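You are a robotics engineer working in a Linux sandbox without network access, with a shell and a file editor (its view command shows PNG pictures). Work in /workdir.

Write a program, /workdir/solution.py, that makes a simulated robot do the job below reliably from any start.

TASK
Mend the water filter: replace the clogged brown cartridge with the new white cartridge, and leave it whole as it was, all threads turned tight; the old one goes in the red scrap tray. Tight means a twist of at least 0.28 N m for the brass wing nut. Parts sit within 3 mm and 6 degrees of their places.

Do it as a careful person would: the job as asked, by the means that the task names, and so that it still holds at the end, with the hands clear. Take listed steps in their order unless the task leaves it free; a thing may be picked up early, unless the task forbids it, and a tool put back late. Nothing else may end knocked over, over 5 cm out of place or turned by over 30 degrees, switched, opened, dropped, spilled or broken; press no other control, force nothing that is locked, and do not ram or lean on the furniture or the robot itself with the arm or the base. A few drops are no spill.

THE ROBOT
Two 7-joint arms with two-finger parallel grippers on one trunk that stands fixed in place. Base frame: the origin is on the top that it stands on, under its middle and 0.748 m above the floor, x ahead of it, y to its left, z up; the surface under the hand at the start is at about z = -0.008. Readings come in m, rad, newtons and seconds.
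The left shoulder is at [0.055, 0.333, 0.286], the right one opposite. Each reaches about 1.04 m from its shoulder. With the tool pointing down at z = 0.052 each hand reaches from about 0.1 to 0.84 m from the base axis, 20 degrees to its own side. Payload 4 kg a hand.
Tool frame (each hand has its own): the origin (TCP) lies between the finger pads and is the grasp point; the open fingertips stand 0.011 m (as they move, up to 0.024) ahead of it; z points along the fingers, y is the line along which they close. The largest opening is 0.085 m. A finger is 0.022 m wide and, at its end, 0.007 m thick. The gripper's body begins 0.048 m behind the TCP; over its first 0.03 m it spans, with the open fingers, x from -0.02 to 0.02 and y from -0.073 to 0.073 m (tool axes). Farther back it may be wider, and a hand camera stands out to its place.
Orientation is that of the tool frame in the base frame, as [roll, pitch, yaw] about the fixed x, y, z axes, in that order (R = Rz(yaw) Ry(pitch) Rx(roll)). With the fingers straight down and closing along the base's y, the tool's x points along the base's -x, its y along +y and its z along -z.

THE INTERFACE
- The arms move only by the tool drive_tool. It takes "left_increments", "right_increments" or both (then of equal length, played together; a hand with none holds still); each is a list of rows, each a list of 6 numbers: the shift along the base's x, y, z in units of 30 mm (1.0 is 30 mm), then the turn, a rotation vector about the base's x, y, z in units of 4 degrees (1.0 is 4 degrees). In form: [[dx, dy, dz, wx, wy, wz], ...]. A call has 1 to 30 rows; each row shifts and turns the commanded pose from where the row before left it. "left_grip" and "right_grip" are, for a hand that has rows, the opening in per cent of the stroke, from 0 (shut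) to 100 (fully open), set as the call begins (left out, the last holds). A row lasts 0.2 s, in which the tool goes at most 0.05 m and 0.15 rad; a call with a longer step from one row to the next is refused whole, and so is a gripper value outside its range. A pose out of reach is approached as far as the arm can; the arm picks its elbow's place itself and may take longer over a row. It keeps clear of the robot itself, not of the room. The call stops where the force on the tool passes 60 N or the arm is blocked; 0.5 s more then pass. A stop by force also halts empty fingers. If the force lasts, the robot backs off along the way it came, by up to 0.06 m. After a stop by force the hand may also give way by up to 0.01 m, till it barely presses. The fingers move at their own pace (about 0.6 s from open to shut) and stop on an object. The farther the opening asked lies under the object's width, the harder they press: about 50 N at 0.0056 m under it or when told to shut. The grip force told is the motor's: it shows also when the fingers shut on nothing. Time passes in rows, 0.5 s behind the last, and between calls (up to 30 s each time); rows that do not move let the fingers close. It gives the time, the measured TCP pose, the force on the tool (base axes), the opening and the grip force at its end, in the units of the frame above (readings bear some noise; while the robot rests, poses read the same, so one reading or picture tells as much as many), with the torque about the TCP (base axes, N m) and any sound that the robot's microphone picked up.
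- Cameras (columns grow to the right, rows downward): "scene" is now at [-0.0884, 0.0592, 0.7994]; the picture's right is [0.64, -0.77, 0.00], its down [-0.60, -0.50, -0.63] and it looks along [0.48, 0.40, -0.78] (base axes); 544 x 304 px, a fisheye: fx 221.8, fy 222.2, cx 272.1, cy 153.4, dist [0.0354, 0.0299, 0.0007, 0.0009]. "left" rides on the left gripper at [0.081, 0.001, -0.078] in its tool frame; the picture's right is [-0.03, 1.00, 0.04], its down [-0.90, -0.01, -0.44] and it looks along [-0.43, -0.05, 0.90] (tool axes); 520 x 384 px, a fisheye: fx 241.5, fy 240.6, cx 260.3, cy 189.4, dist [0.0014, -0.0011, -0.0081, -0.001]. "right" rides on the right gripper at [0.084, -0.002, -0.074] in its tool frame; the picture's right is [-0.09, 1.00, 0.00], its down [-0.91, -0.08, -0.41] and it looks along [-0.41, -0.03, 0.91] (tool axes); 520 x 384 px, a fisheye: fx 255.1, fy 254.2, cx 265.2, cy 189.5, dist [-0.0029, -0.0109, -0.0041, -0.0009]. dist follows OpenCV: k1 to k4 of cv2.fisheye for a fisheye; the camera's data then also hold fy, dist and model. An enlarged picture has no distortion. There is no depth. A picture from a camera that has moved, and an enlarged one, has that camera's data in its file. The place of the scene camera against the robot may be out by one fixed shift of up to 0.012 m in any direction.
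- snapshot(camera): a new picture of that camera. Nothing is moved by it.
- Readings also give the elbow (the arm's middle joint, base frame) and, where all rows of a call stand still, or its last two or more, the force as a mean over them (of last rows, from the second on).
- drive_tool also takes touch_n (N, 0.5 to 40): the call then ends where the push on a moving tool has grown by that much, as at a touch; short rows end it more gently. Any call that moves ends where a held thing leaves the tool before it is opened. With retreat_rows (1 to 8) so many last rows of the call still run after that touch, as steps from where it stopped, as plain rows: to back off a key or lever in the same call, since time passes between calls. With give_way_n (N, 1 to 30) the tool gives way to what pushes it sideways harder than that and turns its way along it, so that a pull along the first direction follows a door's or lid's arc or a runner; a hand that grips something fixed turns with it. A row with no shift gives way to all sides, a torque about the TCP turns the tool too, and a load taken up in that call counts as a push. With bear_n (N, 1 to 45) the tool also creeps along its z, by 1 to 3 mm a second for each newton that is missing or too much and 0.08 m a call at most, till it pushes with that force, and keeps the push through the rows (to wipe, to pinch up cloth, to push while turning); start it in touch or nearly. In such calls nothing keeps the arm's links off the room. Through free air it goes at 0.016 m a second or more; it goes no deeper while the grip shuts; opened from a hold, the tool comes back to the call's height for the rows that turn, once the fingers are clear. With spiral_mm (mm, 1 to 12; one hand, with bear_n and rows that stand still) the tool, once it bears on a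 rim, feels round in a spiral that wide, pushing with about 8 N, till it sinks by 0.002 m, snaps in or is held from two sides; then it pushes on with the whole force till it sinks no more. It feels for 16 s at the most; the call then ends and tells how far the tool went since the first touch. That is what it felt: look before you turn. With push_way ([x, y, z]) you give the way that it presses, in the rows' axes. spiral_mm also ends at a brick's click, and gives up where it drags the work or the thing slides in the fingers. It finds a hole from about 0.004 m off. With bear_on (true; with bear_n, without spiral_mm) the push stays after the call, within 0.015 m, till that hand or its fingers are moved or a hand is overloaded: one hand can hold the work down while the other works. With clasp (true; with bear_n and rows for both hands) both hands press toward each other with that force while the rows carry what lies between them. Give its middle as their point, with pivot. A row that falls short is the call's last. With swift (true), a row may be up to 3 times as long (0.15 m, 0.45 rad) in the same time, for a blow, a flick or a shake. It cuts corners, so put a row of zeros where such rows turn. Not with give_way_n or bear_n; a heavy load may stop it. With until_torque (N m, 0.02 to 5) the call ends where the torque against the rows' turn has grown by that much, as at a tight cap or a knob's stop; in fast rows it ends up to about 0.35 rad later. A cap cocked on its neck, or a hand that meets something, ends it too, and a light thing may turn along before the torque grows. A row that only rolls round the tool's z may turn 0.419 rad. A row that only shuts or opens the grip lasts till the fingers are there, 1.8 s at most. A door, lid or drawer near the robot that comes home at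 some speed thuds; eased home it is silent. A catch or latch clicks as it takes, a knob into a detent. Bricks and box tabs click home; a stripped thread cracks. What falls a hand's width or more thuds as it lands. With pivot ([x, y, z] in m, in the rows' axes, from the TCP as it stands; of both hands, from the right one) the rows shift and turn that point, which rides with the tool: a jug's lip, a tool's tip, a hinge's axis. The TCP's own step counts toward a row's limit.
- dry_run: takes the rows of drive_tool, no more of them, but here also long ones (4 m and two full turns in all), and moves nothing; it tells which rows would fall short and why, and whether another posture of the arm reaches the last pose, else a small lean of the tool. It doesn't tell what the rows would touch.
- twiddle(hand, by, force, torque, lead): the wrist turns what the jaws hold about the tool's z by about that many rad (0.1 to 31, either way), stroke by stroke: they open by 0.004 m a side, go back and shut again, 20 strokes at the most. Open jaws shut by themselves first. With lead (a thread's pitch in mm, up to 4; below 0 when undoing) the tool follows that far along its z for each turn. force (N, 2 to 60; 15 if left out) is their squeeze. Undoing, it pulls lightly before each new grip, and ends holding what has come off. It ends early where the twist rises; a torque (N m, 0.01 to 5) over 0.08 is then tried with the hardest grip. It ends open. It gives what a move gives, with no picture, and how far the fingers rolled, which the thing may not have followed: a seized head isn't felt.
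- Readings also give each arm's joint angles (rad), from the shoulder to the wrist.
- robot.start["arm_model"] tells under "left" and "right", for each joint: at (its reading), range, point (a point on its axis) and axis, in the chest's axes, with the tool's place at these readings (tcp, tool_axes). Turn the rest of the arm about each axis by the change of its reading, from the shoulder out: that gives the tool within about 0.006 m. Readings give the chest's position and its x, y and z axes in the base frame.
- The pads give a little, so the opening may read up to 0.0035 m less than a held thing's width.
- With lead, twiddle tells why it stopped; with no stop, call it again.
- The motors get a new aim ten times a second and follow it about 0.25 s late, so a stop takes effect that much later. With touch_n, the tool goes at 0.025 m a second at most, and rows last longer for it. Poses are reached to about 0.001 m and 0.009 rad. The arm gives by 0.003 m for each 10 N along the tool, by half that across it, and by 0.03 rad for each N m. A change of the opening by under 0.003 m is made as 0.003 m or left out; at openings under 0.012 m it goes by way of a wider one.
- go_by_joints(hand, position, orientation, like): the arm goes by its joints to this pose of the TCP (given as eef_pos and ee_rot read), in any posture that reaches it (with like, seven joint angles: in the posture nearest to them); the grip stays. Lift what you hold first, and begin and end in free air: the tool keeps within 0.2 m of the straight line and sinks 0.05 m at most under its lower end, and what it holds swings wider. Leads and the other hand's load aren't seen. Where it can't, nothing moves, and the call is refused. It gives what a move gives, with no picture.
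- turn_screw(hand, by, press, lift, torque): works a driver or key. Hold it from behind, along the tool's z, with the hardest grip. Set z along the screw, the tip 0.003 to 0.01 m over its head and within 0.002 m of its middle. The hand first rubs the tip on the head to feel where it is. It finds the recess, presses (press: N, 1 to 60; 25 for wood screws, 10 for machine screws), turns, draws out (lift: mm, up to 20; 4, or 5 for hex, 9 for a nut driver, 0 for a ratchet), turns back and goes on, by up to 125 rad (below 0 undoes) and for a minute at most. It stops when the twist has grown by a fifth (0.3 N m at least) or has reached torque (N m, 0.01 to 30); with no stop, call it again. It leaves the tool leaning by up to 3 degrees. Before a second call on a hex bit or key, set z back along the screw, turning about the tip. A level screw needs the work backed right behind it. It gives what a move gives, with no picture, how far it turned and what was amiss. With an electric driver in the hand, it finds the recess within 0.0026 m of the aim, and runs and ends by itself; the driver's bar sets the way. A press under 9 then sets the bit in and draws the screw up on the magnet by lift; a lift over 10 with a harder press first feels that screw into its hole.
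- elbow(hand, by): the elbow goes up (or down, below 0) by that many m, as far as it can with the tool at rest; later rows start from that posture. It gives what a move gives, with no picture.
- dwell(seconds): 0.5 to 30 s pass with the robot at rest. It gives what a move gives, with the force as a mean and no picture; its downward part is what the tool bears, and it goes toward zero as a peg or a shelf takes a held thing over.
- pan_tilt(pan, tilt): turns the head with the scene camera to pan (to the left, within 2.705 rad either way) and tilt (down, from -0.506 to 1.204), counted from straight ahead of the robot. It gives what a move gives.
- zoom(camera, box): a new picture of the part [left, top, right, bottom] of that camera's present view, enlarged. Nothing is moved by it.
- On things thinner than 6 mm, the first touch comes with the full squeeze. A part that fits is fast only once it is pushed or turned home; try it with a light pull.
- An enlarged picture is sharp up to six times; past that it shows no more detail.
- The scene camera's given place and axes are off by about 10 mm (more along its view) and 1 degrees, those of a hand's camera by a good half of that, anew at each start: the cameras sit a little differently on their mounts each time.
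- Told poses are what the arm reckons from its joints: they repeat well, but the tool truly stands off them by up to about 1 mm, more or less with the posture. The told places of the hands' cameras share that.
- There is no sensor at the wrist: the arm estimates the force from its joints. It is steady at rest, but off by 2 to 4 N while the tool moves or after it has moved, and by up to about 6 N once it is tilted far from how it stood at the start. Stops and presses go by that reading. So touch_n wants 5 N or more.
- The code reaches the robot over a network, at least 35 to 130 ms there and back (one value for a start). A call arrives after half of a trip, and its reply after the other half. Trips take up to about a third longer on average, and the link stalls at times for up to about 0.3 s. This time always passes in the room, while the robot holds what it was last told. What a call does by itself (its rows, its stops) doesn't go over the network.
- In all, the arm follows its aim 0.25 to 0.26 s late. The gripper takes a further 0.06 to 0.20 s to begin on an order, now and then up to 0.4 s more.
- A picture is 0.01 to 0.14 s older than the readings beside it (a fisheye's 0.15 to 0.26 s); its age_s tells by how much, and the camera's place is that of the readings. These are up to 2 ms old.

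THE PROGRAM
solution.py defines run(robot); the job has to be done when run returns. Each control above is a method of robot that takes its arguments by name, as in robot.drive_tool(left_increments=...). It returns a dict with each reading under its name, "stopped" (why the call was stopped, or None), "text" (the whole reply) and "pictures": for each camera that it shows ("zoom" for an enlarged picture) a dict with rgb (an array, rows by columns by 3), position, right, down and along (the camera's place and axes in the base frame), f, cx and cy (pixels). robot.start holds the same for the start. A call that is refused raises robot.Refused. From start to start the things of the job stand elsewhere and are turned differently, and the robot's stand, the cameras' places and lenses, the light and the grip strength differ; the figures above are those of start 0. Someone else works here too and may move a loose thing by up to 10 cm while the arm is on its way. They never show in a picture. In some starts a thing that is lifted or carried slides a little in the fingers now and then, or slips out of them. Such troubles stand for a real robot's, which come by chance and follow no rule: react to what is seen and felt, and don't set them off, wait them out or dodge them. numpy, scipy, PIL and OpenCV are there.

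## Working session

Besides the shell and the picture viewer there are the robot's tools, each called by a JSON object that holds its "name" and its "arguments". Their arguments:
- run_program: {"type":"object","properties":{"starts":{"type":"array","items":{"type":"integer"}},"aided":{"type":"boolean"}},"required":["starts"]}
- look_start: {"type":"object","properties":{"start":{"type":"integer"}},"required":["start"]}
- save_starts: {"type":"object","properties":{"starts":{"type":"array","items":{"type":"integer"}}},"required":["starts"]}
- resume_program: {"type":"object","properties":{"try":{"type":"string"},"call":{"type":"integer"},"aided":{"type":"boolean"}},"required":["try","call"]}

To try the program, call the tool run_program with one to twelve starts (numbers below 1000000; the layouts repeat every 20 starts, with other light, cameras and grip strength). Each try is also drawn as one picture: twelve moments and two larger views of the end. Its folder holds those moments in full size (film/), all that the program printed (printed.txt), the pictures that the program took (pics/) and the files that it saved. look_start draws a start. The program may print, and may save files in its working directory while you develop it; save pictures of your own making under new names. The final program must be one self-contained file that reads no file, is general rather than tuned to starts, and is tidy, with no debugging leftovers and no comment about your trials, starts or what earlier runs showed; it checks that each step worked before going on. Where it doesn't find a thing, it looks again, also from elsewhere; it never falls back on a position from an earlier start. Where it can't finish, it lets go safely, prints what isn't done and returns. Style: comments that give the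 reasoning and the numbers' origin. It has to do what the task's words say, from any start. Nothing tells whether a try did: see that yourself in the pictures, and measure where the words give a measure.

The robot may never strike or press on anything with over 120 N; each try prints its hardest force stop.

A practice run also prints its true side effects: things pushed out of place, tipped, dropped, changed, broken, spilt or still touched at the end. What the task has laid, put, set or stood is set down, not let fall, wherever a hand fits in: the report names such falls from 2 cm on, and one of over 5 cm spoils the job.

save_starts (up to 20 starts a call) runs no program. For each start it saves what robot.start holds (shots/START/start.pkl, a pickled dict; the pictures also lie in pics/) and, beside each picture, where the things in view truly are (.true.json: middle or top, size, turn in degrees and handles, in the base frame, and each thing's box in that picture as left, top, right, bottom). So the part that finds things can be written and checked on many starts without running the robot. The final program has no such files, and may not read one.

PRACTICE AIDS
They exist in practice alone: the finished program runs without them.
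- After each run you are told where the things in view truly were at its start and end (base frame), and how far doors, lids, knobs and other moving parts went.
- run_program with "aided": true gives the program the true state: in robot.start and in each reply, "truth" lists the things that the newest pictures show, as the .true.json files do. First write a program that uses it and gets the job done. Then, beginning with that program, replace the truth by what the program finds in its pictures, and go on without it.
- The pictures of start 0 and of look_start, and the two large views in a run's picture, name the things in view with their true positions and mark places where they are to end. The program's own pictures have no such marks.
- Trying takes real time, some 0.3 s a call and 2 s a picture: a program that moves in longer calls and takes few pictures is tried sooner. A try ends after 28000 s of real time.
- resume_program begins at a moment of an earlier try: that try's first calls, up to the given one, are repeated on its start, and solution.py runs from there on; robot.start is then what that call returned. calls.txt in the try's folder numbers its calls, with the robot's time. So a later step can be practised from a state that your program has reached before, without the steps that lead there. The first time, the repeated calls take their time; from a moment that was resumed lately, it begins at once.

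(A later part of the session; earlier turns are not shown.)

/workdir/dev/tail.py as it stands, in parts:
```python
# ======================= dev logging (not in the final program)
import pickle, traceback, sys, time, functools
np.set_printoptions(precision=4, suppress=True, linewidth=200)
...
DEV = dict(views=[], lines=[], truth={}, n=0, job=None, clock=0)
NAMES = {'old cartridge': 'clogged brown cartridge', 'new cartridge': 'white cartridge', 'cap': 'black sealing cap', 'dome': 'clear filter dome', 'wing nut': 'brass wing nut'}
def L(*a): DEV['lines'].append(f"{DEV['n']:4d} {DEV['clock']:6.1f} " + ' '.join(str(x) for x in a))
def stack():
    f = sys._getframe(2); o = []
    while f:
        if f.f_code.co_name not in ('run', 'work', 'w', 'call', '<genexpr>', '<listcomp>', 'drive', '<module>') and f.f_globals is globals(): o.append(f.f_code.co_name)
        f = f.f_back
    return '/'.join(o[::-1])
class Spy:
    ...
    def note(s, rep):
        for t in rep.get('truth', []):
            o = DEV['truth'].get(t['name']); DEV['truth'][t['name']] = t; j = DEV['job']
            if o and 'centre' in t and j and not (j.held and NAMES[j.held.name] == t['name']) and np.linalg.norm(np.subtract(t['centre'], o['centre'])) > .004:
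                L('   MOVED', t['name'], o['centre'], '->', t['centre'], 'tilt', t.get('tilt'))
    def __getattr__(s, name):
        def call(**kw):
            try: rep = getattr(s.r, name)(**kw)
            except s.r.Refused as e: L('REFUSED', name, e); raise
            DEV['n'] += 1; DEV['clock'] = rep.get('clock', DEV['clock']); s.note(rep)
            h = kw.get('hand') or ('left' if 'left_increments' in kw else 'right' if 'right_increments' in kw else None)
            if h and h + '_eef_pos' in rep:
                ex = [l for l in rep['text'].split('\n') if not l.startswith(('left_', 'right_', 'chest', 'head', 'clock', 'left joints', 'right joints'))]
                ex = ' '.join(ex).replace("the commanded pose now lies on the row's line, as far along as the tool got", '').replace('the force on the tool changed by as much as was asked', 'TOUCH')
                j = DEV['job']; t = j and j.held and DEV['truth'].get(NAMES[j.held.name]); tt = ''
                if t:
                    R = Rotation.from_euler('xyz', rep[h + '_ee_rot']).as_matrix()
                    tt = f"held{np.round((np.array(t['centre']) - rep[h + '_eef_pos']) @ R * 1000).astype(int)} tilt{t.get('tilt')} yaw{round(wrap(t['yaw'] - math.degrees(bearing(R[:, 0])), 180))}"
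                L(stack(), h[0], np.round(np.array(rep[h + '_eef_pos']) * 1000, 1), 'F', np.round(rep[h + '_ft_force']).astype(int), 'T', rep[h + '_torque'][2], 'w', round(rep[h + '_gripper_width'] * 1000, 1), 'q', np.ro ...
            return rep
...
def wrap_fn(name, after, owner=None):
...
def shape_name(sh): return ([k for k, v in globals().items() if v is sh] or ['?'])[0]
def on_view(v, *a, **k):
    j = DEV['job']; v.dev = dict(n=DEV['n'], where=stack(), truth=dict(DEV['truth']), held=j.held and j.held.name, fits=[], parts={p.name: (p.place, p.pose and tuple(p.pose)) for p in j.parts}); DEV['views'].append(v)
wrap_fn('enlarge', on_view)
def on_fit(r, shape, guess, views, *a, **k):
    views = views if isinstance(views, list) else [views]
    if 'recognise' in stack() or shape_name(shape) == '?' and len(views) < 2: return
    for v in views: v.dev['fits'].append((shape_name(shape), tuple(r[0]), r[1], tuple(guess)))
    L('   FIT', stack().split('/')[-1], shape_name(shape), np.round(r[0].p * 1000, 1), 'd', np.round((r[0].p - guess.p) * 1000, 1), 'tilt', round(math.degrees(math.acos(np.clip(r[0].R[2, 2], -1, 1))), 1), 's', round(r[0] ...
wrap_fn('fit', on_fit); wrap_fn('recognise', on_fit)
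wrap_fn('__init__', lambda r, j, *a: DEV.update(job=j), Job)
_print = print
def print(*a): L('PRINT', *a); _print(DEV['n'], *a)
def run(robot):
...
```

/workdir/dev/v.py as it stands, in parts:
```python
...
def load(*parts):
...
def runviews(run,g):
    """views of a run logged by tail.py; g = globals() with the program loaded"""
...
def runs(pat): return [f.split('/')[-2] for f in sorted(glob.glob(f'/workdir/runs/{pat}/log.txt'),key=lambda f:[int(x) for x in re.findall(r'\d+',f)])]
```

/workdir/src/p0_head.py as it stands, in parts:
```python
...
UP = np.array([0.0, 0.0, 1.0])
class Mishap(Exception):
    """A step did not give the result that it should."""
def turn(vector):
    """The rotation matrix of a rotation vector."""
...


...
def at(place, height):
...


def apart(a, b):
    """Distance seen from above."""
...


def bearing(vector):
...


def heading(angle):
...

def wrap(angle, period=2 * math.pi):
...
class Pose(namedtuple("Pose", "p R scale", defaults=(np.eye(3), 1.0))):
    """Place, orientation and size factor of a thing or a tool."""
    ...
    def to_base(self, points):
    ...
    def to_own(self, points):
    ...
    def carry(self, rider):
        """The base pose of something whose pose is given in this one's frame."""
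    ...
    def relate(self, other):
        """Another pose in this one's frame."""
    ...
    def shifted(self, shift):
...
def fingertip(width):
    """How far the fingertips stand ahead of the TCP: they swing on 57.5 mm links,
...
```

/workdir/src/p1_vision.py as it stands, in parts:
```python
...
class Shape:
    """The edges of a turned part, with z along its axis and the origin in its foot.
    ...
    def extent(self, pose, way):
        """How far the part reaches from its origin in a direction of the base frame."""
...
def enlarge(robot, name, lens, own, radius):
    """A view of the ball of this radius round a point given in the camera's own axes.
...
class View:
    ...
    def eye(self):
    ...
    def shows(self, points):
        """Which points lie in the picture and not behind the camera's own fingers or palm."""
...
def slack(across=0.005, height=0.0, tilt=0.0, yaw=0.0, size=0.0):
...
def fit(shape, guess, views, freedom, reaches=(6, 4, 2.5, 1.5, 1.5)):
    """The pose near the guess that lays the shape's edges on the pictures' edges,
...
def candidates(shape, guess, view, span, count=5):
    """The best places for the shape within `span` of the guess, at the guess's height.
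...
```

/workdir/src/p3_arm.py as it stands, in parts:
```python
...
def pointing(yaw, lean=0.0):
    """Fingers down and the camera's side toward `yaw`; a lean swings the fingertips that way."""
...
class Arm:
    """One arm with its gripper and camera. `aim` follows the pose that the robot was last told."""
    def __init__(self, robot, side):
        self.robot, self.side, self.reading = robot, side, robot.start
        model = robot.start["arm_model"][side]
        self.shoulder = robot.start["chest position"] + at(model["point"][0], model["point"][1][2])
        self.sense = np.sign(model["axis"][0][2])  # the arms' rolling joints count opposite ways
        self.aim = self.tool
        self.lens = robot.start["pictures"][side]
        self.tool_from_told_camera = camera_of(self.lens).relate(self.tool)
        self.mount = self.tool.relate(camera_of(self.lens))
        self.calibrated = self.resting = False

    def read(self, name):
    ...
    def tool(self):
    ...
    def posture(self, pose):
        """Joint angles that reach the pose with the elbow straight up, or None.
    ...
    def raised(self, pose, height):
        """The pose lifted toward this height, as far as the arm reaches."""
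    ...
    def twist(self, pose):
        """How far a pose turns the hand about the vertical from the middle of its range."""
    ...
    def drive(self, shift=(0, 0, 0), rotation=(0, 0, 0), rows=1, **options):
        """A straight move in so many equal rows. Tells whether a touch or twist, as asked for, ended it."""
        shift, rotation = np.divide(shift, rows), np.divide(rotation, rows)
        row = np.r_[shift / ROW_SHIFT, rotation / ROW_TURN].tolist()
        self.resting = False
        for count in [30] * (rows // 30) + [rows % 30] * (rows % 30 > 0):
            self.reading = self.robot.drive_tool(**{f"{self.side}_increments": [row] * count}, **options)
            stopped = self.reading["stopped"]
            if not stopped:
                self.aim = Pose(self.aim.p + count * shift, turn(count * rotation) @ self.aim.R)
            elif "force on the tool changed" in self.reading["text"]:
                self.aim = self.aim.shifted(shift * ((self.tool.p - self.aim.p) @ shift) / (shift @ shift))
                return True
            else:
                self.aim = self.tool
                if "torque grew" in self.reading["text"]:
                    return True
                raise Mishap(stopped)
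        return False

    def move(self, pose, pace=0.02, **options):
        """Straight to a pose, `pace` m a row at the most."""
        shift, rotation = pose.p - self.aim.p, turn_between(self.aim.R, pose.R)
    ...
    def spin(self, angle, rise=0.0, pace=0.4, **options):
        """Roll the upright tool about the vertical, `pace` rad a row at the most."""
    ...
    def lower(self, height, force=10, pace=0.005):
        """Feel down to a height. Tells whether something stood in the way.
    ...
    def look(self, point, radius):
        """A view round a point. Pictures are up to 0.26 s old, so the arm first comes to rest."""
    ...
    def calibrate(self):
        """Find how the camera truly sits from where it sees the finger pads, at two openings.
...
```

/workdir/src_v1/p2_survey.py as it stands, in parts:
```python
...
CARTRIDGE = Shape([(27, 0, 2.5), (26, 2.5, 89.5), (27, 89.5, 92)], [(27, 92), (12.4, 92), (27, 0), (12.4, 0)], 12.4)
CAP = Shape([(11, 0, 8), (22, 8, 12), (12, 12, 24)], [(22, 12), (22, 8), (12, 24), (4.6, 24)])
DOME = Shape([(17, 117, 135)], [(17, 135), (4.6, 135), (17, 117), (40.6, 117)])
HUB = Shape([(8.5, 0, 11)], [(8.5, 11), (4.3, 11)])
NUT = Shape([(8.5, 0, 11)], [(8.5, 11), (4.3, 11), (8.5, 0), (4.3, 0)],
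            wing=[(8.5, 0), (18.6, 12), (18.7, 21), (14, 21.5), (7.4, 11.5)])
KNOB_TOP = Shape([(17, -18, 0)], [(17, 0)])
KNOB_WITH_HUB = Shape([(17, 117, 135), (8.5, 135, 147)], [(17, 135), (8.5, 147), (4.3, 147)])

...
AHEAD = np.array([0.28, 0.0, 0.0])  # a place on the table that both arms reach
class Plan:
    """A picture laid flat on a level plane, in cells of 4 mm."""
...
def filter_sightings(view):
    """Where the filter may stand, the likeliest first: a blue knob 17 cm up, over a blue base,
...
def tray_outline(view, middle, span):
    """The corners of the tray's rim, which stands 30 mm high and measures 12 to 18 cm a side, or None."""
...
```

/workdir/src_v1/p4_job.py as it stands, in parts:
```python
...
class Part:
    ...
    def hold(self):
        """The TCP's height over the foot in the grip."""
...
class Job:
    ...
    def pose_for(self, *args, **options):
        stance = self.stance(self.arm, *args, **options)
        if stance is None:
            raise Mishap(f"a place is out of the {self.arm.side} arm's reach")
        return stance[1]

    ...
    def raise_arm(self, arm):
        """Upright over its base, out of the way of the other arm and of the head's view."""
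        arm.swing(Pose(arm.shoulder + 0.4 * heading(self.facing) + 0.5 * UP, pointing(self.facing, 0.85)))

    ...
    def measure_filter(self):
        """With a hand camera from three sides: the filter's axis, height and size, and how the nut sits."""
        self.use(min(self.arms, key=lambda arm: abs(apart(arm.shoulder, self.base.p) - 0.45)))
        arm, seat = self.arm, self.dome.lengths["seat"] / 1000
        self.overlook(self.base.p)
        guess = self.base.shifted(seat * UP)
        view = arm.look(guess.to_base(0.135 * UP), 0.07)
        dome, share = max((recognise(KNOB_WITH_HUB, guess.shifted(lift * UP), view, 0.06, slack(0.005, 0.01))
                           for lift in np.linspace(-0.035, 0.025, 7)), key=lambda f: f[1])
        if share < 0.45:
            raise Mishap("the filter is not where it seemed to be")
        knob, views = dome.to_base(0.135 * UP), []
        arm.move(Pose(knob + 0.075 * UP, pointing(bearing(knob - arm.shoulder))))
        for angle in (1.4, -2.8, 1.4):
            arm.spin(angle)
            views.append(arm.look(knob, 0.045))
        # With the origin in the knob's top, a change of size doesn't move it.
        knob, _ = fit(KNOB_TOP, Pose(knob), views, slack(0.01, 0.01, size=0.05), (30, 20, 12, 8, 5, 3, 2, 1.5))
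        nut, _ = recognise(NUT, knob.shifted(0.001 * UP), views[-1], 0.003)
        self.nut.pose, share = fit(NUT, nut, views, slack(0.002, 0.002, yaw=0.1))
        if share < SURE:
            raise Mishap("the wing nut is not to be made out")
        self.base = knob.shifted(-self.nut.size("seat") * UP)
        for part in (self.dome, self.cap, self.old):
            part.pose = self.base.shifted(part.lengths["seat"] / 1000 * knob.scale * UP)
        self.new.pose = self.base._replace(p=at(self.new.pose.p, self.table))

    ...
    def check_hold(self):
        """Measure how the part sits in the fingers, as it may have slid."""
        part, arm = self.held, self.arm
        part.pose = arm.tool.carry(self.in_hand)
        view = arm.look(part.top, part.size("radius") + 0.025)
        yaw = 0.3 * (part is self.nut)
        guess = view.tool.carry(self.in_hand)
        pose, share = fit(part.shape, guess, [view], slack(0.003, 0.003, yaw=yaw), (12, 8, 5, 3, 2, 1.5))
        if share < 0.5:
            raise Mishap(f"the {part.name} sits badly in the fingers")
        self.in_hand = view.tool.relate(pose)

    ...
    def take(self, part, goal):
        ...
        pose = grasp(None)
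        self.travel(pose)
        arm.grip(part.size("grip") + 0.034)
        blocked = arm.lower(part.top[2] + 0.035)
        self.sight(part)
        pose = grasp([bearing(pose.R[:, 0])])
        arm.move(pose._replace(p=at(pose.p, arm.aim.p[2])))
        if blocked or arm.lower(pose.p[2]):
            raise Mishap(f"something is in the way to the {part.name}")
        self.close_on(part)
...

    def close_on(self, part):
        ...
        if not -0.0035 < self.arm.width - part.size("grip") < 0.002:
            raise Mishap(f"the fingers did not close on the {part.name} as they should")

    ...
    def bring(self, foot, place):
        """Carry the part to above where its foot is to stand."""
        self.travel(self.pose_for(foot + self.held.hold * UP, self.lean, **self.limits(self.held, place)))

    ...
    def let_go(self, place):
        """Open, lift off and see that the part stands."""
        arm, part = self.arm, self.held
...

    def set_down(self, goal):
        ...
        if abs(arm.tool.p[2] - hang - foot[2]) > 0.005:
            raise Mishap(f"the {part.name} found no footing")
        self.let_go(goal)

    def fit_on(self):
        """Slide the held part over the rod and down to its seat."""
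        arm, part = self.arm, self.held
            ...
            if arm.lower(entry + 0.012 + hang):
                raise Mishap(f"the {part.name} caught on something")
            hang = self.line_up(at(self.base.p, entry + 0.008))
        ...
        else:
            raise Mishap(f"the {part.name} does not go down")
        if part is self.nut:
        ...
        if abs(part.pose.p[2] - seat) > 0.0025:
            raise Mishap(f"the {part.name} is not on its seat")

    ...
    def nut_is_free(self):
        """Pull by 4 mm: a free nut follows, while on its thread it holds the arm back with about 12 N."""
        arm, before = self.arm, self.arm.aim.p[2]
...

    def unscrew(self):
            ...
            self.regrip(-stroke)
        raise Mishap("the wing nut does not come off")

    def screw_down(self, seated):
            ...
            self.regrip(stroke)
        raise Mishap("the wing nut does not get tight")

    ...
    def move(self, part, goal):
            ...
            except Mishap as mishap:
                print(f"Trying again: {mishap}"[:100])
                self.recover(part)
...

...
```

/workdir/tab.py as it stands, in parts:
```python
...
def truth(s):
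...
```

```bash
cd /workdir && python - <<'E'
s=open('src/p3_arm.py').read()
s=s.replace('''                raise Mishap(stopped)
        return False
''','''                raise Mishap(stopped)
        if "out of reach" in self.reading["text"] and np.linalg.norm(self.aim.p - self.tool.p) > 0.005:
            raise Mishap(f"the {self.side} arm fell short")
        return False
''')
open('src/p3_arm.py','w').write(s)
E
git mv 2>/dev/null; rm src/p4_job.py
cat > src/p4_scene.py <<'E'
# ---------------------------------------------------------------- what stands where

FILTER, TABLE, TRAY, IN_HAND, ASTRAY = "on the filter", "on the table", "in the tray", "in the hand", "astray"
ROD_TOP = 0.193  # above the table, at size 1
SURE = 0.6  # share of a part's edges that must be found; on other things they reach about 0.5


class Part:
    """A loose part. Lengths are given in mm at size 1, heights from its foot.

    grip: the width where it is held; floor: what the fingertips must stay above;
    seat: its foot above the table when fitted; entry: where the rod's tip has to find its hole;
    waist, girth: height and width of the place to hold it by when it has fallen over;
    leans: the hand's leans that suit it, the best first;
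    falls: the ways it can lie, as tilt and turn about its own axis, in degrees."""

    def __init__(self, name, shape, place, leans, falls, **lengths):
        self.name, self.shape, self.place, self.leans, self.falls = name, shape, place, leans, falls
        self.lengths, self.pose = lengths, None
        self.lookalikes = []  # places where it seemed to be and wasn't

    def size(self, name):
        return self.lengths[name] / 1000 * self.pose.scale

    def middle(self, pose=None):
        return (pose or self.pose).to_base(self.lengths["height"] / 2000 * UP)

    @property
    def top(self):
        return self.pose.p[2] + self.shape.extent(self.pose, UP)

    @property
    def bottom(self):
        return self.pose.p[2] - self.shape.extent(self.pose, -UP)

    @property
    def radius(self):
        """Round its middle, seen from above."""
        return math.hypot(self.size("radius"), self.size("height") / 2 * math.sin(self.pose.tilt))

    @property
    def fallen(self):
        return self.pose.tilt > 0.5

    @property
    def grip_height(self):
        """The TCP's height over the foot when it is held upright."""
        return self.size("floor") + 0.002 + fingertip(self.size("grip"))

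    def resting(self, place, orientation):
        """Its pose when it rests that way with its middle over a place."""
        pose = self.pose._replace(p=np.zeros(3), R=orientation)
        return pose.shifted(place + at(-self.middle(pose), self.shape.extent(pose, -UP)))

    def ways_to_lie(self):
        """Orientations 20 degrees apart, which is as far as a fit finds its way."""
        return [turn(yaw * UP) @ turn([tilt, 0, 0]) @ turn(spin * UP) for tilt, spin in np.radians(self.falls)
                for yaw in np.radians(range(0, 360, 20) if tilt < math.pi else [0])]


Finding = namedtuple("Finding", "pose share")


def best(findings):
    return max(findings, key=lambda finding: finding[1], default=(None, 0.0))


def recognise(shape, guess, view, span, freedom=slack(0.005, 0.002), count=5):
    """Fits of a shape at the likeliest places near the guess, each with the share of its edges found."""
    # A standing nut is found by its hub, and its wings are then tried all round.
    by_hub = shape is NUT and guess.tilt < 0.5
    turnable = slack(0, yaw=0.15 * (shape is NUT or math.sin(guess.tilt) > 0.5))
    findings = []
    for pose in candidates(HUB if by_hub else shape, guess, view, span, count):
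        if by_hub:
            pose, _ = fit(HUB, pose, [view], freedom, (3, 2))
            pose, _ = best(fit(NUT, pose._replace(R=turn(yaw * UP) @ pose.R), [view], turnable, (3,))
                           for yaw in np.radians(range(-90, 90, 10)))
        findings.append(fit(shape, pose, [view], freedom + turnable, (4, 2.5, 1.5, 1.5)))
    return findings


class Scene:
    """What is known of the parts, the filter's base, the tray and the room between them."""

    def __init__(self, shoulders):
        # The rod stands 56 mm out of a cartridge and the palm is 48 mm behind the TCP,
        # so a hand has to lean for a good hold on one.
        cartridge = dict(leans=(0.6, 0.8), falls=[(90, 0)], height=92, radius=27, grip=54, floor=55,
                         seat=45, entry=0, waist=65, girth=54)
        self.old = Part("old cartridge", CARTRIDGE, FILTER, **cartridge)
        self.new = Part("new cartridge", CARTRIDGE, TABLE, **cartridge)
        self.cap = Part("cap", CAP, FILTER, leans=(0,), falls=[(130, 0), (180, 0)], height=24, radius=22,
                        grip=24, floor=12, seat=129, entry=0, waist=10, girth=44)
        self.dome = Part("dome", DOME, FILTER, leans=(0, 0.3), falls=[(90, 0)], height=135, radius=41,
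                         grip=34, floor=117, seat=45, entry=113, waist=130, girth=34)
        self.nut = Part("wing nut", NUT, FILTER, leans=(0,), falls=[(90, 20), (90, -20), (123, 0)], height=22,
                        radius=19, grip=16.5, floor=0, seat=180, entry=0, waist=16, girth=37)
        self.parts = [self.nut, self.dome, self.cap, self.old, self.new]
        self.shoulders = shoulders
        self.base = None  # the filter's axis at the table's height, with its size factor
        self.tray = None  # corners of its rim
        self.bare = self.walls = None  # places on the table that are free; borders of what else stands there

    @property
    def table(self):
        return self.base.p[2]

    @property
    def rod_top(self):
        return self.table + ROD_TOP * self.base.scale

    @property
    def tray_floor(self):
        return at(self.tray.mean(axis=0), self.table + 0.004)

    def seat(self, part):
        return self.base._replace(p=self.base.to_base(part.lengths["seat"] / 1000 * UP))

    def in_tray(self, part):
        outline = self.tray[:, :2].astype(np.float32)
        return cv2.pointPolygonTest(outline, part.middle()[:2].tolist(), True) > 0.02

    def map_table(self, view):
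        """From the head's view: whatever is neither table nor a known thing counts as a wall."""
        plan = Plan(view, AHEAD, 0.75)
        bare = plan.bare()
        self.bare = plan.places[::4, ::4][bare[::4, ::4]]
        known = [(self.base.p, 0.11, 0.04), (self.base.p, 0.07, 0.2), (np.zeros(3), 0.1, 0.0)]
        known += [(shoulder, 0.1, 0.4) for shoulder in self.shoulders]
        if self.tray is not None:
            known.append((self.tray_floor, 0.125, 0.0))
        if self.new.pose:
            known.append((self.new.pose.p, 0.05, 0.1))
        for place, radius, top in known:
            for height in np.linspace(0, top, 8):
                bare |= apart(plan.places + (view.eye - plan.places) * height / view.eye[2], place) < radius
        other = cv2.morphologyEx((~bare).astype(np.uint8), cv2.MORPH_OPEN, np.ones((9, 9)))
        border = np.vstack([c[::4, 0] for c in cv2.findContours(other, cv2.RETR_LIST, cv2.CHAIN_APPROX_NONE)[0]])
        self.walls = plan.places[border[:, 1], border[:, 0]]

    def posts(self, arm, skip=None):
        """All that this arm's hand must keep clear of, as upright cylinders: x, y, radius, top.

        `skip` is the part that it goes for, or FILTER for all that is on the rod."""
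        # The filter's plate with its pipes, its bowl, the head's mast and the arms' bases.
        posts = [(self.base.p, 0.085, 0.04), (self.base.p, 0.05, 0.06), ((-0.01, 0.0), 0.06, 1.0)]
        posts += [(shoulder, 0.05, 0.35 if shoulder is arm.shoulder else 1.0) for shoulder in self.shoulders]
        posts += [(place, 0.005, 0.25) for place in self.walls]  # as high as the leaflet
        if skip != FILTER:
            posts.append((self.base.p, 0.005, self.rod_top))
        posts += [(part.middle(), part.radius, part.top) for part in self.parts
                  if part.pose and part is not skip and part.place not in (IN_HAND, ASTRAY, skip)]
        if self.tray is not None:
            posts += [(a + share * (b - a), 0.02, 0.035) for a, b in zip(self.tray, np.roll(self.tray, 1, axis=0))
                      for share in (0, 0.25, 0.5, 0.75)]
        return np.array([(*place[:2], radius, top) for place, radius, top in posts])

    def parking_spot(self, arm):
        """A bare place near the filter, in easy reach, with 12 cm for the open hand all round.

        Low things may come 4 cm nearer, as only the fingers get down to them."""
        posts = self.posts(arm)
        room = (apart(self.bare[:, None], posts) - posts[:, 2] + 0.04 * (posts[:, 3] < 0.045)).min(axis=1)
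        room[(apart(self.bare, self.tray_floor) < 0.12) | (self.bare[:, 0] < 0.08)] = 0
        awkward = np.maximum(np.abs(apart(self.bare, arm.shoulder) - 0.46) - 0.09, 0)
        merit = np.minimum(room, 0.12) - awkward - 0.1 * apart(self.bare, self.base.p)
        return at(self.bare[np.argmax(merit)], self.table)

    def lookouts(self, first):
        """Places to look at in a search: the given one, then more and more of the table round it."""
        places = self.bare[apart(self.bare, first) < 0.45]
        place = first
        while True:
            yield at(place, self.table)
            places = places[apart(places, place) > 0.14]
            if not len(places):
                return
            place = places[np.argmin(apart(places, first))]

    def spot(self, part, view, place, orientations=(np.eye(3),)):
        """Look for a loose part within 13 cm of a place. Tells whether it is there, and notes where."""
        twins = [other.middle() for other in self.parts if other.shape is part.shape and other is not part]
        findings = [finding for orientation in orientations
                    for finding in recognise(part.shape, part.resting(place, orientation), view, 0.13)]
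        pose, share = best((pose, share) for pose, share in findings
                           if all(apart(part.middle(pose), taken) > 0.045 for taken in twins + [self.base.p])
                           and all(apart(part.middle(pose), wrong) > 0.015 for wrong in part.lookalikes))
        if share > SURE:
            part.pose = part.resting(at(part.middle(pose), place[2]), pose.R)
        return share > SURE

    def update(self, view, skip=None):
        """Someone may have moved things by up to 10 cm: look for all that should be in this view."""
        for part in self.parts:
            if part.place == TABLE and part is not skip and apart(part.pose.p, view.eye) < 0.3:
                self.spot(part, view, at(part.pose.p, self.table))


E
cat > src/p5_job.py <<'E'
# ---------------------------------------------------------------- the job

PITCH = 0.00125  # of the M8 rod
THREAD_START = 0.005  # under the rod's tip, which is plain
TIGHT = 0.5  # N m: the 0.28 asked for, and room for the 0.15 that the reading may be off
# The hub grips best 22.5 degrees off the wings. With the hand that far ahead in
# the way that it turns, the wings bear on the fingers as soon as the hub slips.
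LEAD = math.pi / 8
PLAY = 0.034  # the open fingers stand this much wider than the part
TRIES = 10  # for each step

# Balls round the open fingers, the palm, the wrist and the camera: x, y, z, radius in the tool frame.
HAND_BALLS = np.array(
    [(0, side * y, z, radius) for side in (1, -1)
     for y, z, radius in ((0.045, 0.005, 0.013), (0.052, -0.025, 0.02), (0.05, -0.065, 0.026))]
    + [(0, 0, -back, 0.048) for back in (0.115, 0.17, 0.22, 0.27, 0.31)] + [(0.082, 0, -0.09, 0.032)])

Stance = namedtuple("Stance", "cost pose")
# The part in the hand, its pose in the tool frame, the width between the fingers, the lean to leave it with.
Hold = namedtuple("Hold", "part pose width lean")


class Job:
    def __init__(self, robot):
        self.robot = robot
        self.arms = [Arm(robot, side) for side in ("left", "right")]
        self.arm = None  # the one at work; the other waits, raised
        self.hold = None
        self.facing = bearing(sum(arm.tool.p for arm in self.arms))  # the hands start over the work
        self.scene = scene = Scene([arm.shoulder for arm in self.arms])
        self.steps = [(scene.nut, TABLE), (scene.dome, TABLE), (scene.cap, TABLE), (scene.old, TRAY),
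                      (scene.new, FILTER), (scene.cap, FILTER), (scene.dome, FILTER), (scene.nut, FILTER)]

    # ------------------------------------------------------------ getting about

    def stance(self, arm, point, lean, yaws=None, ahead=0.0, skip=None, up_to=0.0):
        """The best tool pose with the TCP `ahead` m short of a point; out of reach, it costs 100.

        The arm must also reach from there straight up to the height `up_to`."""
        posts, options = self.scene.posts(arm, skip), [Stance(100, None)]
        for yaw in yaws or bearing(point - arm.shoulder) + np.linspace(-2.4, 2.4, 25):
            pose = Pose(point - ahead * heading(yaw), pointing(yaw, lean))
            low, high = arm.posture(pose), arm.posture(pose._replace(p=at(pose.p, max(up_to, pose.p[2]))))
            if low and high:
                balls = pose.to_base(HAND_BALLS[:, :3])[:, None]
                gaps = np.hypot(np.maximum(apart(balls, posts) - posts[:, 2], 0),
                                np.maximum(balls[..., 2] - posts[:, 3], 0)) - HAND_BALLS[:, 3:]
                # First comes room, up to 35 mm; then a wrist and an elbow near the middle of their ranges.
                strain = 0.3 * abs(low[6]) + 0.5 * abs(low[4]) + 2 * max(0.5 - low[5], 0) + 2 * max(0.9 - high[3], 0)
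                options.append(Stance(150 * max(0.035 - gaps.min(), 0) + strain, pose))
        return min(options, key=lambda option: option.cost)

    def stance_at(self, arm, part, place, point, lean, yaws=None):
        """The same for taking or leaving a part: on the filter, the hand has to lift it over the rod."""
        clear = self.scene.rod_top + 0.012 if place == FILTER else self.scene.table + 0.06
        return self.stance(arm, point, lean, yaws, skip=FILTER if place == FILTER else part,
                           up_to=clear + part.grip_height)

    def carry_height(self):
        """The TCP's height at which the fingers, or what they hold, pass 3 cm over the filter."""
        return self.scene.rod_top + 0.03 + (self.hold.part.grip_height if self.hold else 0.045)

    def rise(self):
        high = self.arm.raised(self.arm.aim, self.carry_height())
        if high.p[2] > self.arm.aim.p[2] + 0.002:
            self.arm.move(high)

    def travel(self, stance):
        """Up, and over everything to a place above the stance."""
        if stance.pose is None:
            raise Mishap(f"a place is out of the {self.arm.side} arm's reach")
        self.rise()
        self.arm.swing(self.arm.raised(stance.pose, self.carry_height()))

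    def raise_arm(self, arm):
        """Upright over its base, out of the way of the other arm and of the head's view."""
        arm.swing(Pose(arm.shoulder + 0.4 * heading(self.facing) + 0.5 * UP, pointing(self.facing, 0.85)))

    def use(self, arm):
        if self.arm and arm is not self.arm:
            self.rise()
            self.raise_arm(self.arm)
        self.arm = arm

    # ------------------------------------------------------------ looking

    def overlook(self, place):
        """A wide view of a place from the carrying height, or None if no hand gets there.

        The hand stays short of the place, by more if it leans or is full, so as not to hide it."""
        options = [(self.stance(arm, at(place, self.scene.table + 0.28), lean,
                                ahead=(0.09 if self.hold else 0.04) + 0.13 * lean), arm, lean)
                   for arm in ([self.arm] if self.hold else self.arms)
                   for lean in ([max(self.hold.lean, 0)] if self.hold else [0, 0.5])]
        stance, arm, _ = min(options, key=lambda o: o[0].cost + 4 * (o[1] is not self.arm) + 4 * o[2])
        if stance.pose is None:
            return None
        self.use(arm)
        self.travel(stance)
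        if not (arm.calibrated or self.hold):
            arm.calibrate()
        return arm.look(at(place, self.scene.table + 0.03), 0.17)

    def search(self, place):
        """Views of a place and then of the table round it, each with the place that it shows."""
        for lookout in self.scene.lookouts(place):
            view = self.overlook(lookout)
            if view:
                yield view, lookout

    def survey(self):
        """Find the filter, the tray and the new cartridge: roughly with the head, then with a hand."""
        scene, lens = self.scene, self.robot.start["pictures"]["scene"]
        for arm in sorted(self.arms, key=lambda arm: -arm.tool.p[2]):
            self.raise_arm(arm)
        for pan, tilt in ((0, 1.0), (0.6, 0.9), (-0.6, 0.9)):
            self.use(None)
            self.robot.pan_tilt(pan=self.facing + pan, tilt=tilt)
            self.robot.dwell(seconds=0.5)
            wide = enlarge(self.robot, "scene", lens, UP, 1.0)
            sightings = [(place, enlarge(self.robot, "scene", lens, wide.camera.to_own(place), 0.36))
                         for place in filter_sightings(wide)]
            for place, near in sightings:
                scene.base, scene.tray = Pose(place), tray_outline(wide, place, 0.5)
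                pose, share = best(recognise(CARTRIDGE, scene.base, near, 0.36, slack(0.01, size=0.05)))
                scene.new.pose = pose if share > 0.75 else None  # from this far, other things fit better too
                scene.map_table(wide)
                if self.measure_filter():
                    if scene.tray is None:
                        self.find_tray()
                    if scene.new.place == ASTRAY:
                        self.find(scene.new)
                    scene.map_table(wide)
                    return
        raise Mishap("the filter is nowhere to be seen")

    def measure_filter(self):
        """With a hand camera from three sides: the filter's axis, height and size, and how the nut sits.
        Tells whether it is there."""
        scene = self.scene
        if not self.overlook(scene.base.p):
            return False
        # A smaller filter is also a lower one; that settles how far off it is in a single view.
        arm, guesses = self.arm, [Pose(at(scene.base.p, 0.18 * size - 0.006), scale=size)
                                  for size in np.linspace(0.88, 1.12, 7)]
        view = arm.look(guesses[3].p, 0.07)
        knob, share = best(finding for guess in guesses for finding in
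                           recognise(KNOB_WITH_HUB, guess, view, 0.06, slack(0.005, 0.002, size=0.02)))
        above = Pose(knob.p + 0.075 * UP, pointing(bearing(knob.p - arm.shoulder)))
        if share < 0.45 or not arm.posture(above):
            return False
        arm.swing(above)
        views = []
        for angle in (1.4, -2.8, 1.4):
            arm.spin(angle)
            views.append(arm.look(knob.p, 0.045))
        guesses = [Pose(view.eye + stretch * (knob.p - view.eye), scale=stretch * knob.scale)
                   for stretch in np.linspace(0.92, 1.08, 9)]
        knob, _ = best(fit(KNOB_WITH_HUB, guess, views, slack(0.01, 0.01, size=0.05), (20, 12, 8, 5, 3, 2))
                       for guess in guesses)
        knob, _ = fit(KNOB_TOP, knob, views, slack(0.01, 0.01, size=0.05))  # the nut may sit short of tight
        nut, _ = best(recognise(NUT, knob.shifted(0.001 * UP), views[-1], 0.003))
        nut, share = fit(NUT, nut, views, slack(0.002, 0.002, yaw=0.1))
        if share < 0.45:
            return False
        scene.nut.pose = nut
        scene.base = knob.shifted(-scene.nut.size("seat") * UP)
        for part in (scene.dome, scene.cap, scene.old):
            part.pose = scene.seat(part)
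        scene.new.place = TABLE if scene.new.pose else ASTRAY
        scene.new.pose = scene.base._replace(p=at((scene.new.pose or scene.base).p, scene.table))
        return True

    def find_tray(self):
        scene = self.scene
        for view, place in self.search(scene.base.p if scene.tray is None else scene.tray_floor):
            tray = tray_outline(view, place, 0.25)
            if tray is not None:
                scene.tray = tray
                return
        raise Mishap("the tray is nowhere to be seen")

    def find(self, part):
        """Look for a loose part. One that was let fall, or isn't seen standing, may lie any way up."""
        scene = self.scene
        for view, place in self.search(part.middle()):
            scene.update(view, part)
            if (part.place != ASTRAY and scene.spot(part, view, place)
                    or scene.spot(part, view, place, [np.eye(3)] + part.ways_to_lie())):
                part.place = TABLE
                return
        part.lookalikes.clear()
        raise Mishap(f"the {part.name} is nowhere to be seen")

    def sight(self, part):
        """Measure a part closely from where the hand is."""
        view = self.arm.look(at(part.middle(), part.top), part.radius + 0.025)
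        pose, share = best(recognise(part.shape, part.pose, view, 0.015, slack(0.005, 0.003)))
        if share < 0.55:
            part.lookalikes.append(part.middle())
            raise Mishap(f"the {part.name} is not where it should be")
        part.pose = pose

    def check_hold(self):
        """Measure how the part sits in the hand: between flat pads it can slide, and swivel about the tool's y."""
        arm, part, held = self.arm, self.hold.part, self.hold.pose
        part.pose = arm.tool.carry(held)
        view = arm.look(at(part.middle(), part.top), part.radius + 0.025)
        view.camera, view.tool = arm.mount, Pose(np.zeros(3))
        freedom = np.array([0.003, 0.0005, 0.003, 0, 0.1, 0.3 * (part is self.scene.nut)])
        pads = Pose(0.015 * UP)
        guesses = [Pose(pads.p - sag * held.R[:, 2], turn([0, swivel, 0])).carry(pads.relate(held))
                   for swivel in np.linspace(-0.4, 0.4, 11) for sag in (0, 0.004, 0.008)]
        pose, share = best(fit(part.shape, guess, [view], freedom, (12, 8, 5, 3, 2, 1.5)) for guess in guesses)
        if share > 0.5:
            self.hold = self.hold._replace(pose=pose)
        return share > 0.5

    # ------------------------------------------------------------ taking

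    def grasp(self, part, stance, width, lean):
        """Come down over the part, correct the stance by a close look, and close the fingers on it."""
        arm, grip = self.arm, part.pose.relate(stance.pose or part.pose)
        self.travel(stance)
        if not arm.calibrated:
            arm.calibrate()
        arm.grip(width + PLAY)
        if arm.lower(part.top + 0.035):
            raise Mishap(f"something is in the way to the {part.name}")
        self.sight(part)
        pose = part.pose.carry(grip)
        arm.move(pose._replace(p=at(pose.p, arm.aim.p[2])))
        if part.fallen:
            # A thin part that lies needs the fingertips right down, so they feel for the table.
            arm.grip(width + 0.012)
            if arm.lower(pose.p[2] + 0.01) or arm.lower(pose.p[2], 6, 0.002):
                arm.move(arm.aim.shifted(0.0015 * UP))
        elif arm.lower(pose.p[2]):
            raise Mishap(f"something is in the way to the {part.name}")
        self.close_on(part, width)
        self.hold = Hold(part, arm.aim.relate(part.pose), arm.width, lean)
        part.lookalikes.clear()
        if part is self.scene.nut and part.place == FILTER:
            self.unscrew()
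        part.place = IN_HAND
        arm.move(arm.aim.shifted(0.03 * UP), 0.005)

    def close_on(self, part, width):
        self.arm.grip(0)
        if not -0.0035 < self.arm.width - width < 0.002:  # the pads give by up to 3.5 mm
            raise Mishap(f"the fingers did not close on the {part.name} as they should")

    def take(self, part, goal):
        """Pick up a standing part, with the arm and the lean that suit both its place and its goal."""
        scene, lift, yaws, options = self.scene, part.grip_height * UP, None, []
        if part is scene.nut:
            wings = part.pose.yaw + (LEAD if part.place == FILTER else -LEAD)
            yaws = [wings, wings + math.pi]
        for arm in self.arms:
            for rank, lean in enumerate(part.leans):
                stance = self.stance_at(arm, part, part.place, part.pose.p + lift, lean, yaws)
                cost = 1.1 * stance.cost + rank + (arm is not self.arm)
                if goal != TABLE:
                    foot = scene.seat(part).p if goal == FILTER else scene.tray_floor
                    cost += self.stance_at(arm, part, goal, foot + lift, lean).cost
                options.append((cost, arm, stance, lean))
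        _, arm, stance, lean = min(options, key=lambda option: option[0])
        self.use(arm)
        self.grasp(part, stance, part.size("grip"), lean)

    def take_fallen(self, part):
        """Pick up a fallen part with the hand leaning one way, so that it stands when the hand leans the other.

        Near the table the hand can lean 0.65 rad onto its camera's side and 1.25 rad the other way.
        That leaves an upturned cap 70 degrees over, from where it rocks back by itself.
        Without room to lean, the part is only carried to a free place."""
        swing, toward = min(part.pose.tilt, 1.9), bearing(part.pose.R[:, 2])
        waist, width, options = part.pose.to_base(part.lengths["waist"] / 1000 * UP), part.size("girth"), []
        for yaw, lean, then, extra in ((toward, -0.34 * swing, 0.66 * swing, 0), (toward, 0, 0, 5),
                                       (toward + math.pi, 0.66 * swing, -0.34 * swing, 0), (toward + math.pi, 0, 0, 6)):
            for arm in self.arms:
                stance = self.stance_at(arm, part, TABLE, waist, lean, [yaw] if part.pose.tilt < 3 else None)
                options.append((stance.cost + extra + (arm is not self.arm), arm, stance, then))
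        _, arm, stance, then = min(options, key=lambda option: option[0])
        if stance.pose:
            # The waist is held 8 mm from the fingertips, which keeps them off the table when it stands.
            stance = stance._replace(pose=stance.pose.carry(Pose((0.008 - fingertip(width)) * UP)))
        self.use(arm)
        self.grasp(part, stance, width, then)

    # ------------------------------------------------------------ leaving

    def bring(self, foot, place):
        """Carry the part to above where its foot is to stand."""
        part = self.hold.part
        self.travel(self.stance_at(self.arm, part, place, foot + part.grip_height * UP, self.hold.lean))

    def line_up(self, place):
        """Hold the part with its lowest point at this place, upright unless it is far over.
        Returns the TCP's height above that point."""
        part, pose = self.hold.part, self.arm.aim.carry(self.hold.pose)
        levelling = turn(np.cross(pose.R[:, 2], UP) * (pose.tilt < 0.6) / np.sinc(min(pose.tilt, 0.6) / math.pi))
        pose = part.resting(place, levelling @ pose.R)
        orientation = levelling @ self.arm.aim.R
        self.arm.move(Pose(pose.p - orientation @ self.hold.pose.p, orientation), 0.01)
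        return self.arm.aim.p[2] - place[2]

    def let_go(self, place):
        """Open, lift off and see that the part stands."""
        arm, (part, held, width, _) = self.arm, self.hold
        part.pose, part.place, self.hold = arm.tool.carry(held), place, None
        if part.fallen:
            part.place = ASTRAY
        else:
            part.pose = part.resting(at(part.middle(), part.bottom), turn(part.pose.yaw * UP))
        arm.grip(width + PLAY)
        arm.move(arm.aim._replace(p=at(arm.aim.p, part.top + 0.035)), 0.01)
        if part.place != ASTRAY:
            self.sight(part)

    def set_down(self, goal):
        arm, scene, part = self.arm, self.scene, self.hold.part
        if goal == TRAY:
            self.find_tray()
            foot = scene.tray_floor
        else:
            scene.update(next(self.search(scene.parking_spot(arm)))[0])
            foot = scene.parking_spot(arm)
        self.bring(foot, goal)
        self.check_hold()
        if not arm.lower(foot[2] + part.grip_height + 0.05):
            down = foot[2] + self.line_up(foot + 0.04 * UP)
            landed = arm.lower(down + 0.005) or arm.lower(down - 0.012, 6, 0.002)
            if landed and arm.tool.p[2] < down + 0.008:
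                return self.let_go(goal)
        scene.bare = scene.bare[apart(scene.bare, foot) > 0.06]
        raise Mishap(f"the {part.name} found no footing")

    def fit_on(self):
        """Slide the held part over the rod and down to its seat."""
        arm, scene, part = self.arm, self.scene, self.hold.part
        seat = scene.seat(part).p
        rest = scene.rod_top - THREAD_START if part is scene.nut else seat[2]
        self.bring(seat, FILTER)
        # It is lined up 8 mm over the rod's tip; the dome once more where the tip nears its hole.
        for entry in sorted({0, part.size("entry")}):
            if entry and arm.lower(arm.aim.p[2] - entry + 0.004):
                raise Mishap(f"the {part.name} caught on something")
            if not self.check_hold() or part is scene.nut and not self.holds_squarely():
                raise Mishap(f"the {part.name} sits badly in the fingers")
            hang = self.line_up(at(seat, scene.rod_top - entry + 0.008))
        for _ in range(2):
            if not arm.lower(rest + hang + 0.004, 10, 0.003):
                arm.lower(rest + hang - 0.008, 10, 0.002)
            if arm.tool.p[2] - hang < rest + 0.0015:
                break
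            arm.drive(rows=5, bear_n=12, spiral_mm=4)
            arm.aim = arm.tool
        else:
            raise Mishap(f"the {part.name} does not go down")
        part.place = FILTER
        if part is scene.nut:
            self.screw_down(seat[2] + hang)
        self.let_go(FILTER)
        if abs(part.pose.p[2] - seat[2]) > 0.0025:
            raise Mishap(f"the {part.name} is not on its seat")

    # ------------------------------------------------------------ the thread

    def holds_squarely(self):
        """Whether the nut's axis is near enough to the tool's for the hand to turn it."""
        return self.hold.pose.tilt > math.pi - 0.04 and apart(self.hold.pose.p, (0, 0)) < 0.0015

    def regrip(self, angle):
        """Open past the wings, go back by half a turn and take the hub again."""
        self.arm.grip(0.05)
        self.arm.spin(angle)
        self.close_on(self.scene.nut, self.scene.nut.size("grip"))

    def nut_is_free(self):
        """Pull by 4 mm: a free nut follows, while on its thread it holds the arm back with about 12 N."""
        arm, before = self.arm, self.arm.aim.p[2]
        arm.drive(0.004 * UP, rows=2)
        free = arm.tool.p[2] - before > 0.0032
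        if not free:
            arm.drive(-0.004 * UP, rows=2)
        return free

    def unscrew(self):
        """In strokes of half a turn, as the elbow swings wide in longer ones. The thread has about 7 turns."""
        arm = self.arm
        for _ in range(24):
            stroke = max(math.pi / 2 - arm.twist(arm.aim), 0.2)
            arm.spin(stroke, PITCH * stroke / (2 * math.pi))
            if self.nut_is_free():
                return
            self.regrip(-math.pi)
        raise Mishap("the wing nut does not come off")

    def screw_down(self, seated):
        """Turn till the twist rises; then make sure of it in a slow turn, where it reads truly."""
        arm = self.arm
        for _ in range(30):
            if arm.twist(arm.aim) < 0.2 - math.pi / 2:
                self.regrip(math.pi)
            stroke = math.pi / 2 + arm.twist(arm.aim)
            sink = min(PITCH * stroke / (2 * math.pi), max(arm.aim.p[2] - seated, 0))
            if arm.spin(-stroke, -sink, until_torque=0.4) and arm.spin(-0.6, pace=0.03, until_torque=TIGHT):
                return
        raise Mishap("the wing nut does not get tight")

    # ------------------------------------------------------------ all in order

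    def recover(self, part):
        """After a mishap: keep what is still carried; else open, and note where the part has likely got to."""
        arm, scene = self.arm, self.scene
        arm.drive()
        if part.place == IN_HAND and abs(arm.width - self.hold.width) < 0.004:
            return
        if self.hold:
            foot, self.hold = arm.tool.carry(self.hold.pose).p, None
            part.place, part.pose = FILTER, scene.seat(part)
            if apart(arm.tool.p, scene.base.p) > 0.015:
                part.place, part.pose = ASTRAY, part.resting(at(arm.tool.p, scene.table), np.eye(3))
            elif part is scene.nut:
                part.pose = part.pose._replace(p=at(part.pose.p, min(foot[2], scene.rod_top - THREAD_START)))
        arm.grip(max(arm.width, part.size("grip") + PLAY))
        self.rise()

    def attempt(self, part, goal):
        """One try at a step. A part that is still in the hand, or has fallen over, is stood on the table first."""
        if self.hold:
            self.set_down(TABLE)
        if part.place != FILTER:
            self.find(part)
        if part.fallen:
            self.take_fallen(part)
            self.set_down(TABLE)
            return False
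        self.take(part, goal)
        if goal == FILTER:
            self.fit_on()
        else:
            self.set_down(goal)
        return True

    def move(self, part, goal):
        for _ in range(TRIES):
            try:
                if self.attempt(part, goal):
                    return
            except Mishap as mishap:
                print(f"Trying again: {mishap}")
                self.recover(part)
        raise Mishap(f"the {part.name} could not be put {goal}")

    def work(self):
        self.survey()
        while self.steps:
            self.move(*self.steps[0])
            self.steps.pop(0)
        self.use(None)


def run(robot):
    Job(robot).work()
E
python - <<'E'
s=open('/workdir/src/p2_survey.py').read()
s=s.replace("KNOB_WITH_HUB = Shape([(17, 117, 135), (8.5, 135, 147)], [(17, 135), (8.5, 147), (4.3, 147)])","KNOB_WITH_HUB = Shape([(17, -18, 0), (8.5, 0, 11.5)], [(17, 0), (8.5, 11.5), (4.3, 11.5)])")
open('/workdir/src/p2_survey.py','w').write(s)
s=open('/workdir/dev/tail.py').read()
s=s.replace("j.held and NAMES[j.held.name]","j.hold and NAMES[j.hold.part.name]").replace("j and j.held and DEV['truth'].get(NAMES[j.held.name])","j and j.hold and DEV['truth'].get(NAMES[j.hold.part.name])")
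s=s.replace("held=j.held and j.held.name","held=j.hold and j.hold.part.name").replace("for p in j.parts","for p in j.scene.parts")
s=s.replace("    j = DEV['job']\n    pickle","    j = DEV['job'].scene\n    pickle")
a=s.index("def on_fit"); b=s.index("wrap_fn('__init__'")
s=s[:a]+'''LAST = {}
def note(r, shape, guess, views):
    if r[0] is None: return L('   FIT', stack().split('/')[-1], 'nothing')
    for v in views: v.dev['fits'].append((shape_name(shape), tuple(r[0]), r[1], tuple(guess)))
    L('   FIT', '/'.join([x for x in stack().split('/') if x not in ('note', 'on_best', 'on_fit')][-2:]), shape_name(shape), np.round(r[0].p * 1000, 1), 'tilt', round(math.degrees(r[0].tilt), 1), 's', round(r[0].scale, 3), 'share', round(r[1], 2))
def on_fit(r, shape, guess, views, *a, **k):
    LAST['a'] = (shape, guess, views)
    f = sys._getframe(2).f_code.co_name
    if f == 'measure_filter' or f == 'calibrate' and len(views) > 1: note(r, *LAST['a'])
def on_best(r, *a):
    if sys._getframe(2).f_code.co_name not in ('recognise', 'calibrate'): note(r, *LAST['a'])
wrap_fn('fit', on_fit); wrap_fn('best', on_best)
'''+s[b:]
s=s.replace("def print(*a): L('PRINT', *a); _print(DEV['n'], *a)","def print(*a): L('PRINT', *a); _print(DEV['n'], re.sub(r'stopped.*hand.: |; the commanded.*|Trying again', '', ' '.join(map(str, a)))[-150:])").replace("import pickle,","import re, pickle,")
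s=s.replace("'work', 'w',","'work', 'attempt', 'go_by_joints', 'w',")
open('/workdir/dev/tail.py','w').write(s)
E
dev/build.sh; sed -n '/^def run(robot):/,$p' dev/tail.py
```

```text
1348 solution.py
def run(robot):
    try: _real_run(Spy(robot))
    except Exception: L(traceback.format_exc()); print(traceback.format_exc()[-150:])
    _print('end', DEV['n'], DEV['clock'])
    open('log.txt', 'w').write('\n'.join(DEV['lines']) + '\n')
    j = DEV['job'].scene
    pickle.dump(dict(views=[dict(v.dev, focal=v.focal, centre=v.centre, camera=tuple(v.camera), tool=v.tool and tuple(v.tool), width=v.width) for v in DEV['views']],
                     base=j.base and tuple(j.base), tray=j.tray, walls=j.walls, bare=j.bare, truth=DEV['truth']), open('log.pkl', 'wb'))
```

```bash
cd /workdir && cat > dev/mf.py <<'E'
from v import *
import sys,time
load(0,1,2,3,4)
for run in runs(sys.argv[1]):
    L,vs=runviews(run,globals())
    m=[v for v in vs if v.where.endswith('measure_filter/look')]
    view,views=m[0],m[1:4]; T=views[0].truth['clear filter dome']; top=np.array([*T['centre'][:2],T['z range'][1] if 'z range' in T else T['centre'][2]+T['size'][2]/2])
    base=view.eye+view.camera.R[:,2]*(.174-view.eye[2])/view.camera.R[2,2]
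    t=time.time()
    guesses=[Pose(at(base, 0.18 * size - 0.006), scale=size) for size in np.linspace(0.88, 1.12, 7)]
    knob, share = best(finding for guess in guesses for finding in recognise(KNOB_WITH_HUB, guess, view, 0.06, slack(0.005, 0.002, size=0.02)))
    o=f'{run} s{T["size"][2]/.135:.3f} | {np.round((knob.p-top)*1000,1)} {knob.scale:.3f} {share:.2f}'
    guesses = [Pose(view.eye + stretch * (knob.p - view.eye), scale=stretch * knob.scale) for stretch in np.linspace(0.92, 1.08, 9)]
    knob, share = best(fit(KNOB_WITH_HUB, guess, views, slack(0.01, 0.01, size=0.05), (20, 12, 8, 5, 3, 2)) for guess in guesses)
    o+=f' | {np.round((knob.p-top)*1000,1)} {knob.scale:.3f} {share:.2f}'
    knob, share = fit(KNOB_TOP, knob, views, slack(0.01, 0.01, size=0.05))
    o+=f' | {np.round((knob.p-top)*1000,1)} {knob.scale:.3f} {share:.2f}'
    nut, _ = best(recognise(NUT, knob.shifted(0.001 * UP), views[-1], 0.003))
    nut, share = fit(NUT, nut, views, slack(0.002, 0.002, yaw=0.1))
    print(o,np.round((nut.p-knob.p)*1000,1),round(share,2),round(wrap(math.degrees(nut.yaw)-views[0].truth['brass wing nut']['yaw'],180),1),round(time.time()-t,1))
E
cd dev && python mf.py '017_*'
```

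```text
017_start100 s0.978 | [-0.7 -0.4  3. ] 0.960 0.88 | [-1.2  0.2 -0.2] 0.976 0.64 | [-1.2  0.5 -0.4] 0.975 0.64 [-0.  -0.   0.2] 0.65 0.3 2.1
017_start102 s1.059 | [-0.5 -0.5  4.1] 1.036 0.83 | [-0.   0.1  0.8] 1.057 0.55 | [-0.1  0.2  0.4] 1.057 0.61 [-0.  -0.   1.5] 0.67 0.6 2.0
017_start103 s1.022 | [ 0.4  1.4 -2.2] 1.032 0.80 | [ 0.7  0.9 -0.3] 1.019 0.65 | [ 0.8  1.  -0.8] 1.020 0.65 [-0. -0.  1.] 0.66 -1.0 1.9
017_start104 s0.926 | [-0.1 -0.4  1. ] 0.918 0.85 | [-0.2 -0.6  0.1] 0.916 0.80 | [-0.2 -0.5  0.3] 0.917 0.79 [-0.   0.   0.1] 0.78 -0.3 1.9
017_start105 s0.978 | [0.6 0.6 1.3] 0.969 0.87 | [0.5 0.4 0.1] 0.972 0.77 | [0.4 0.4 0.3] 0.974 0.74 [ 0.  -0.   0.1] 0.74 0.2 2.0
017_start106 s1.000 | [-0.6  0.8  0.3] 0.996 0.86 | [-0.2  0.4  1.1] 0.991 0.63 | [-0.3  0.4  0.6] 0.990 0.75 [ 0.  -0.   1.6] 0.74 0.0 1.9
017_start107 s1.059 | [ 0.6  0.7 -0. ] 1.065 0.86 | [0.7 0.1 1.9] 1.061 0.54 | [0.8 0.1 0.6] 1.055 0.71 [-0.1  0.1  2.2] 0.76 1.2 1.8
017_start108 s0.948 | [-0.4  0.3 -1.6] 0.952 0.81 | [-0.5 -0.1 -0.2] 0.944 0.87 | [-0.5 -0.1 -0.6] 0.943 0.86 [-0.  -0.   1.1] 0.83 -0.0 1.8
017_start109 s0.993 | [23.7 82.8 20.7] 1.105 0.32 | [23.5 73.7 34.2] 1.017 0.00 | [23.5 73.7 34.2] 1.017 0.00 [-3. -3.  1.] 0.0 -3.0 1.4
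017_start110 s0.956 | [ 1.4 -1.7  7.2] 0.915 0.90 | [ 0.6 -0.6 -0.4] 0.947 0.79 | [ 0.7 -0.5 -0.4] 0.949 0.74 [-0.2 -0.1  0.4] 0.76 -0.4 2.1
017_start111 s1.015 | [-1.3 -0.1 -0. ] 1.012 0.87 | [-0.9  0.2 -0.2] 1.007 0.84 | [-0.9  0.2 -0.3] 1.007 0.84 [0.  0.1 0.6] 0.78 0.3 1.9
017_start116 s1.000 | [ 0.5  0.3 -0.6] 0.999 0.90 | [ 0.6  0.  -0. ] 0.993 0.86 | [ 0.5 -0.   0.2] 0.994 0.87 [ 0. -0. -0.] 0.81 -0.5 1.9
```

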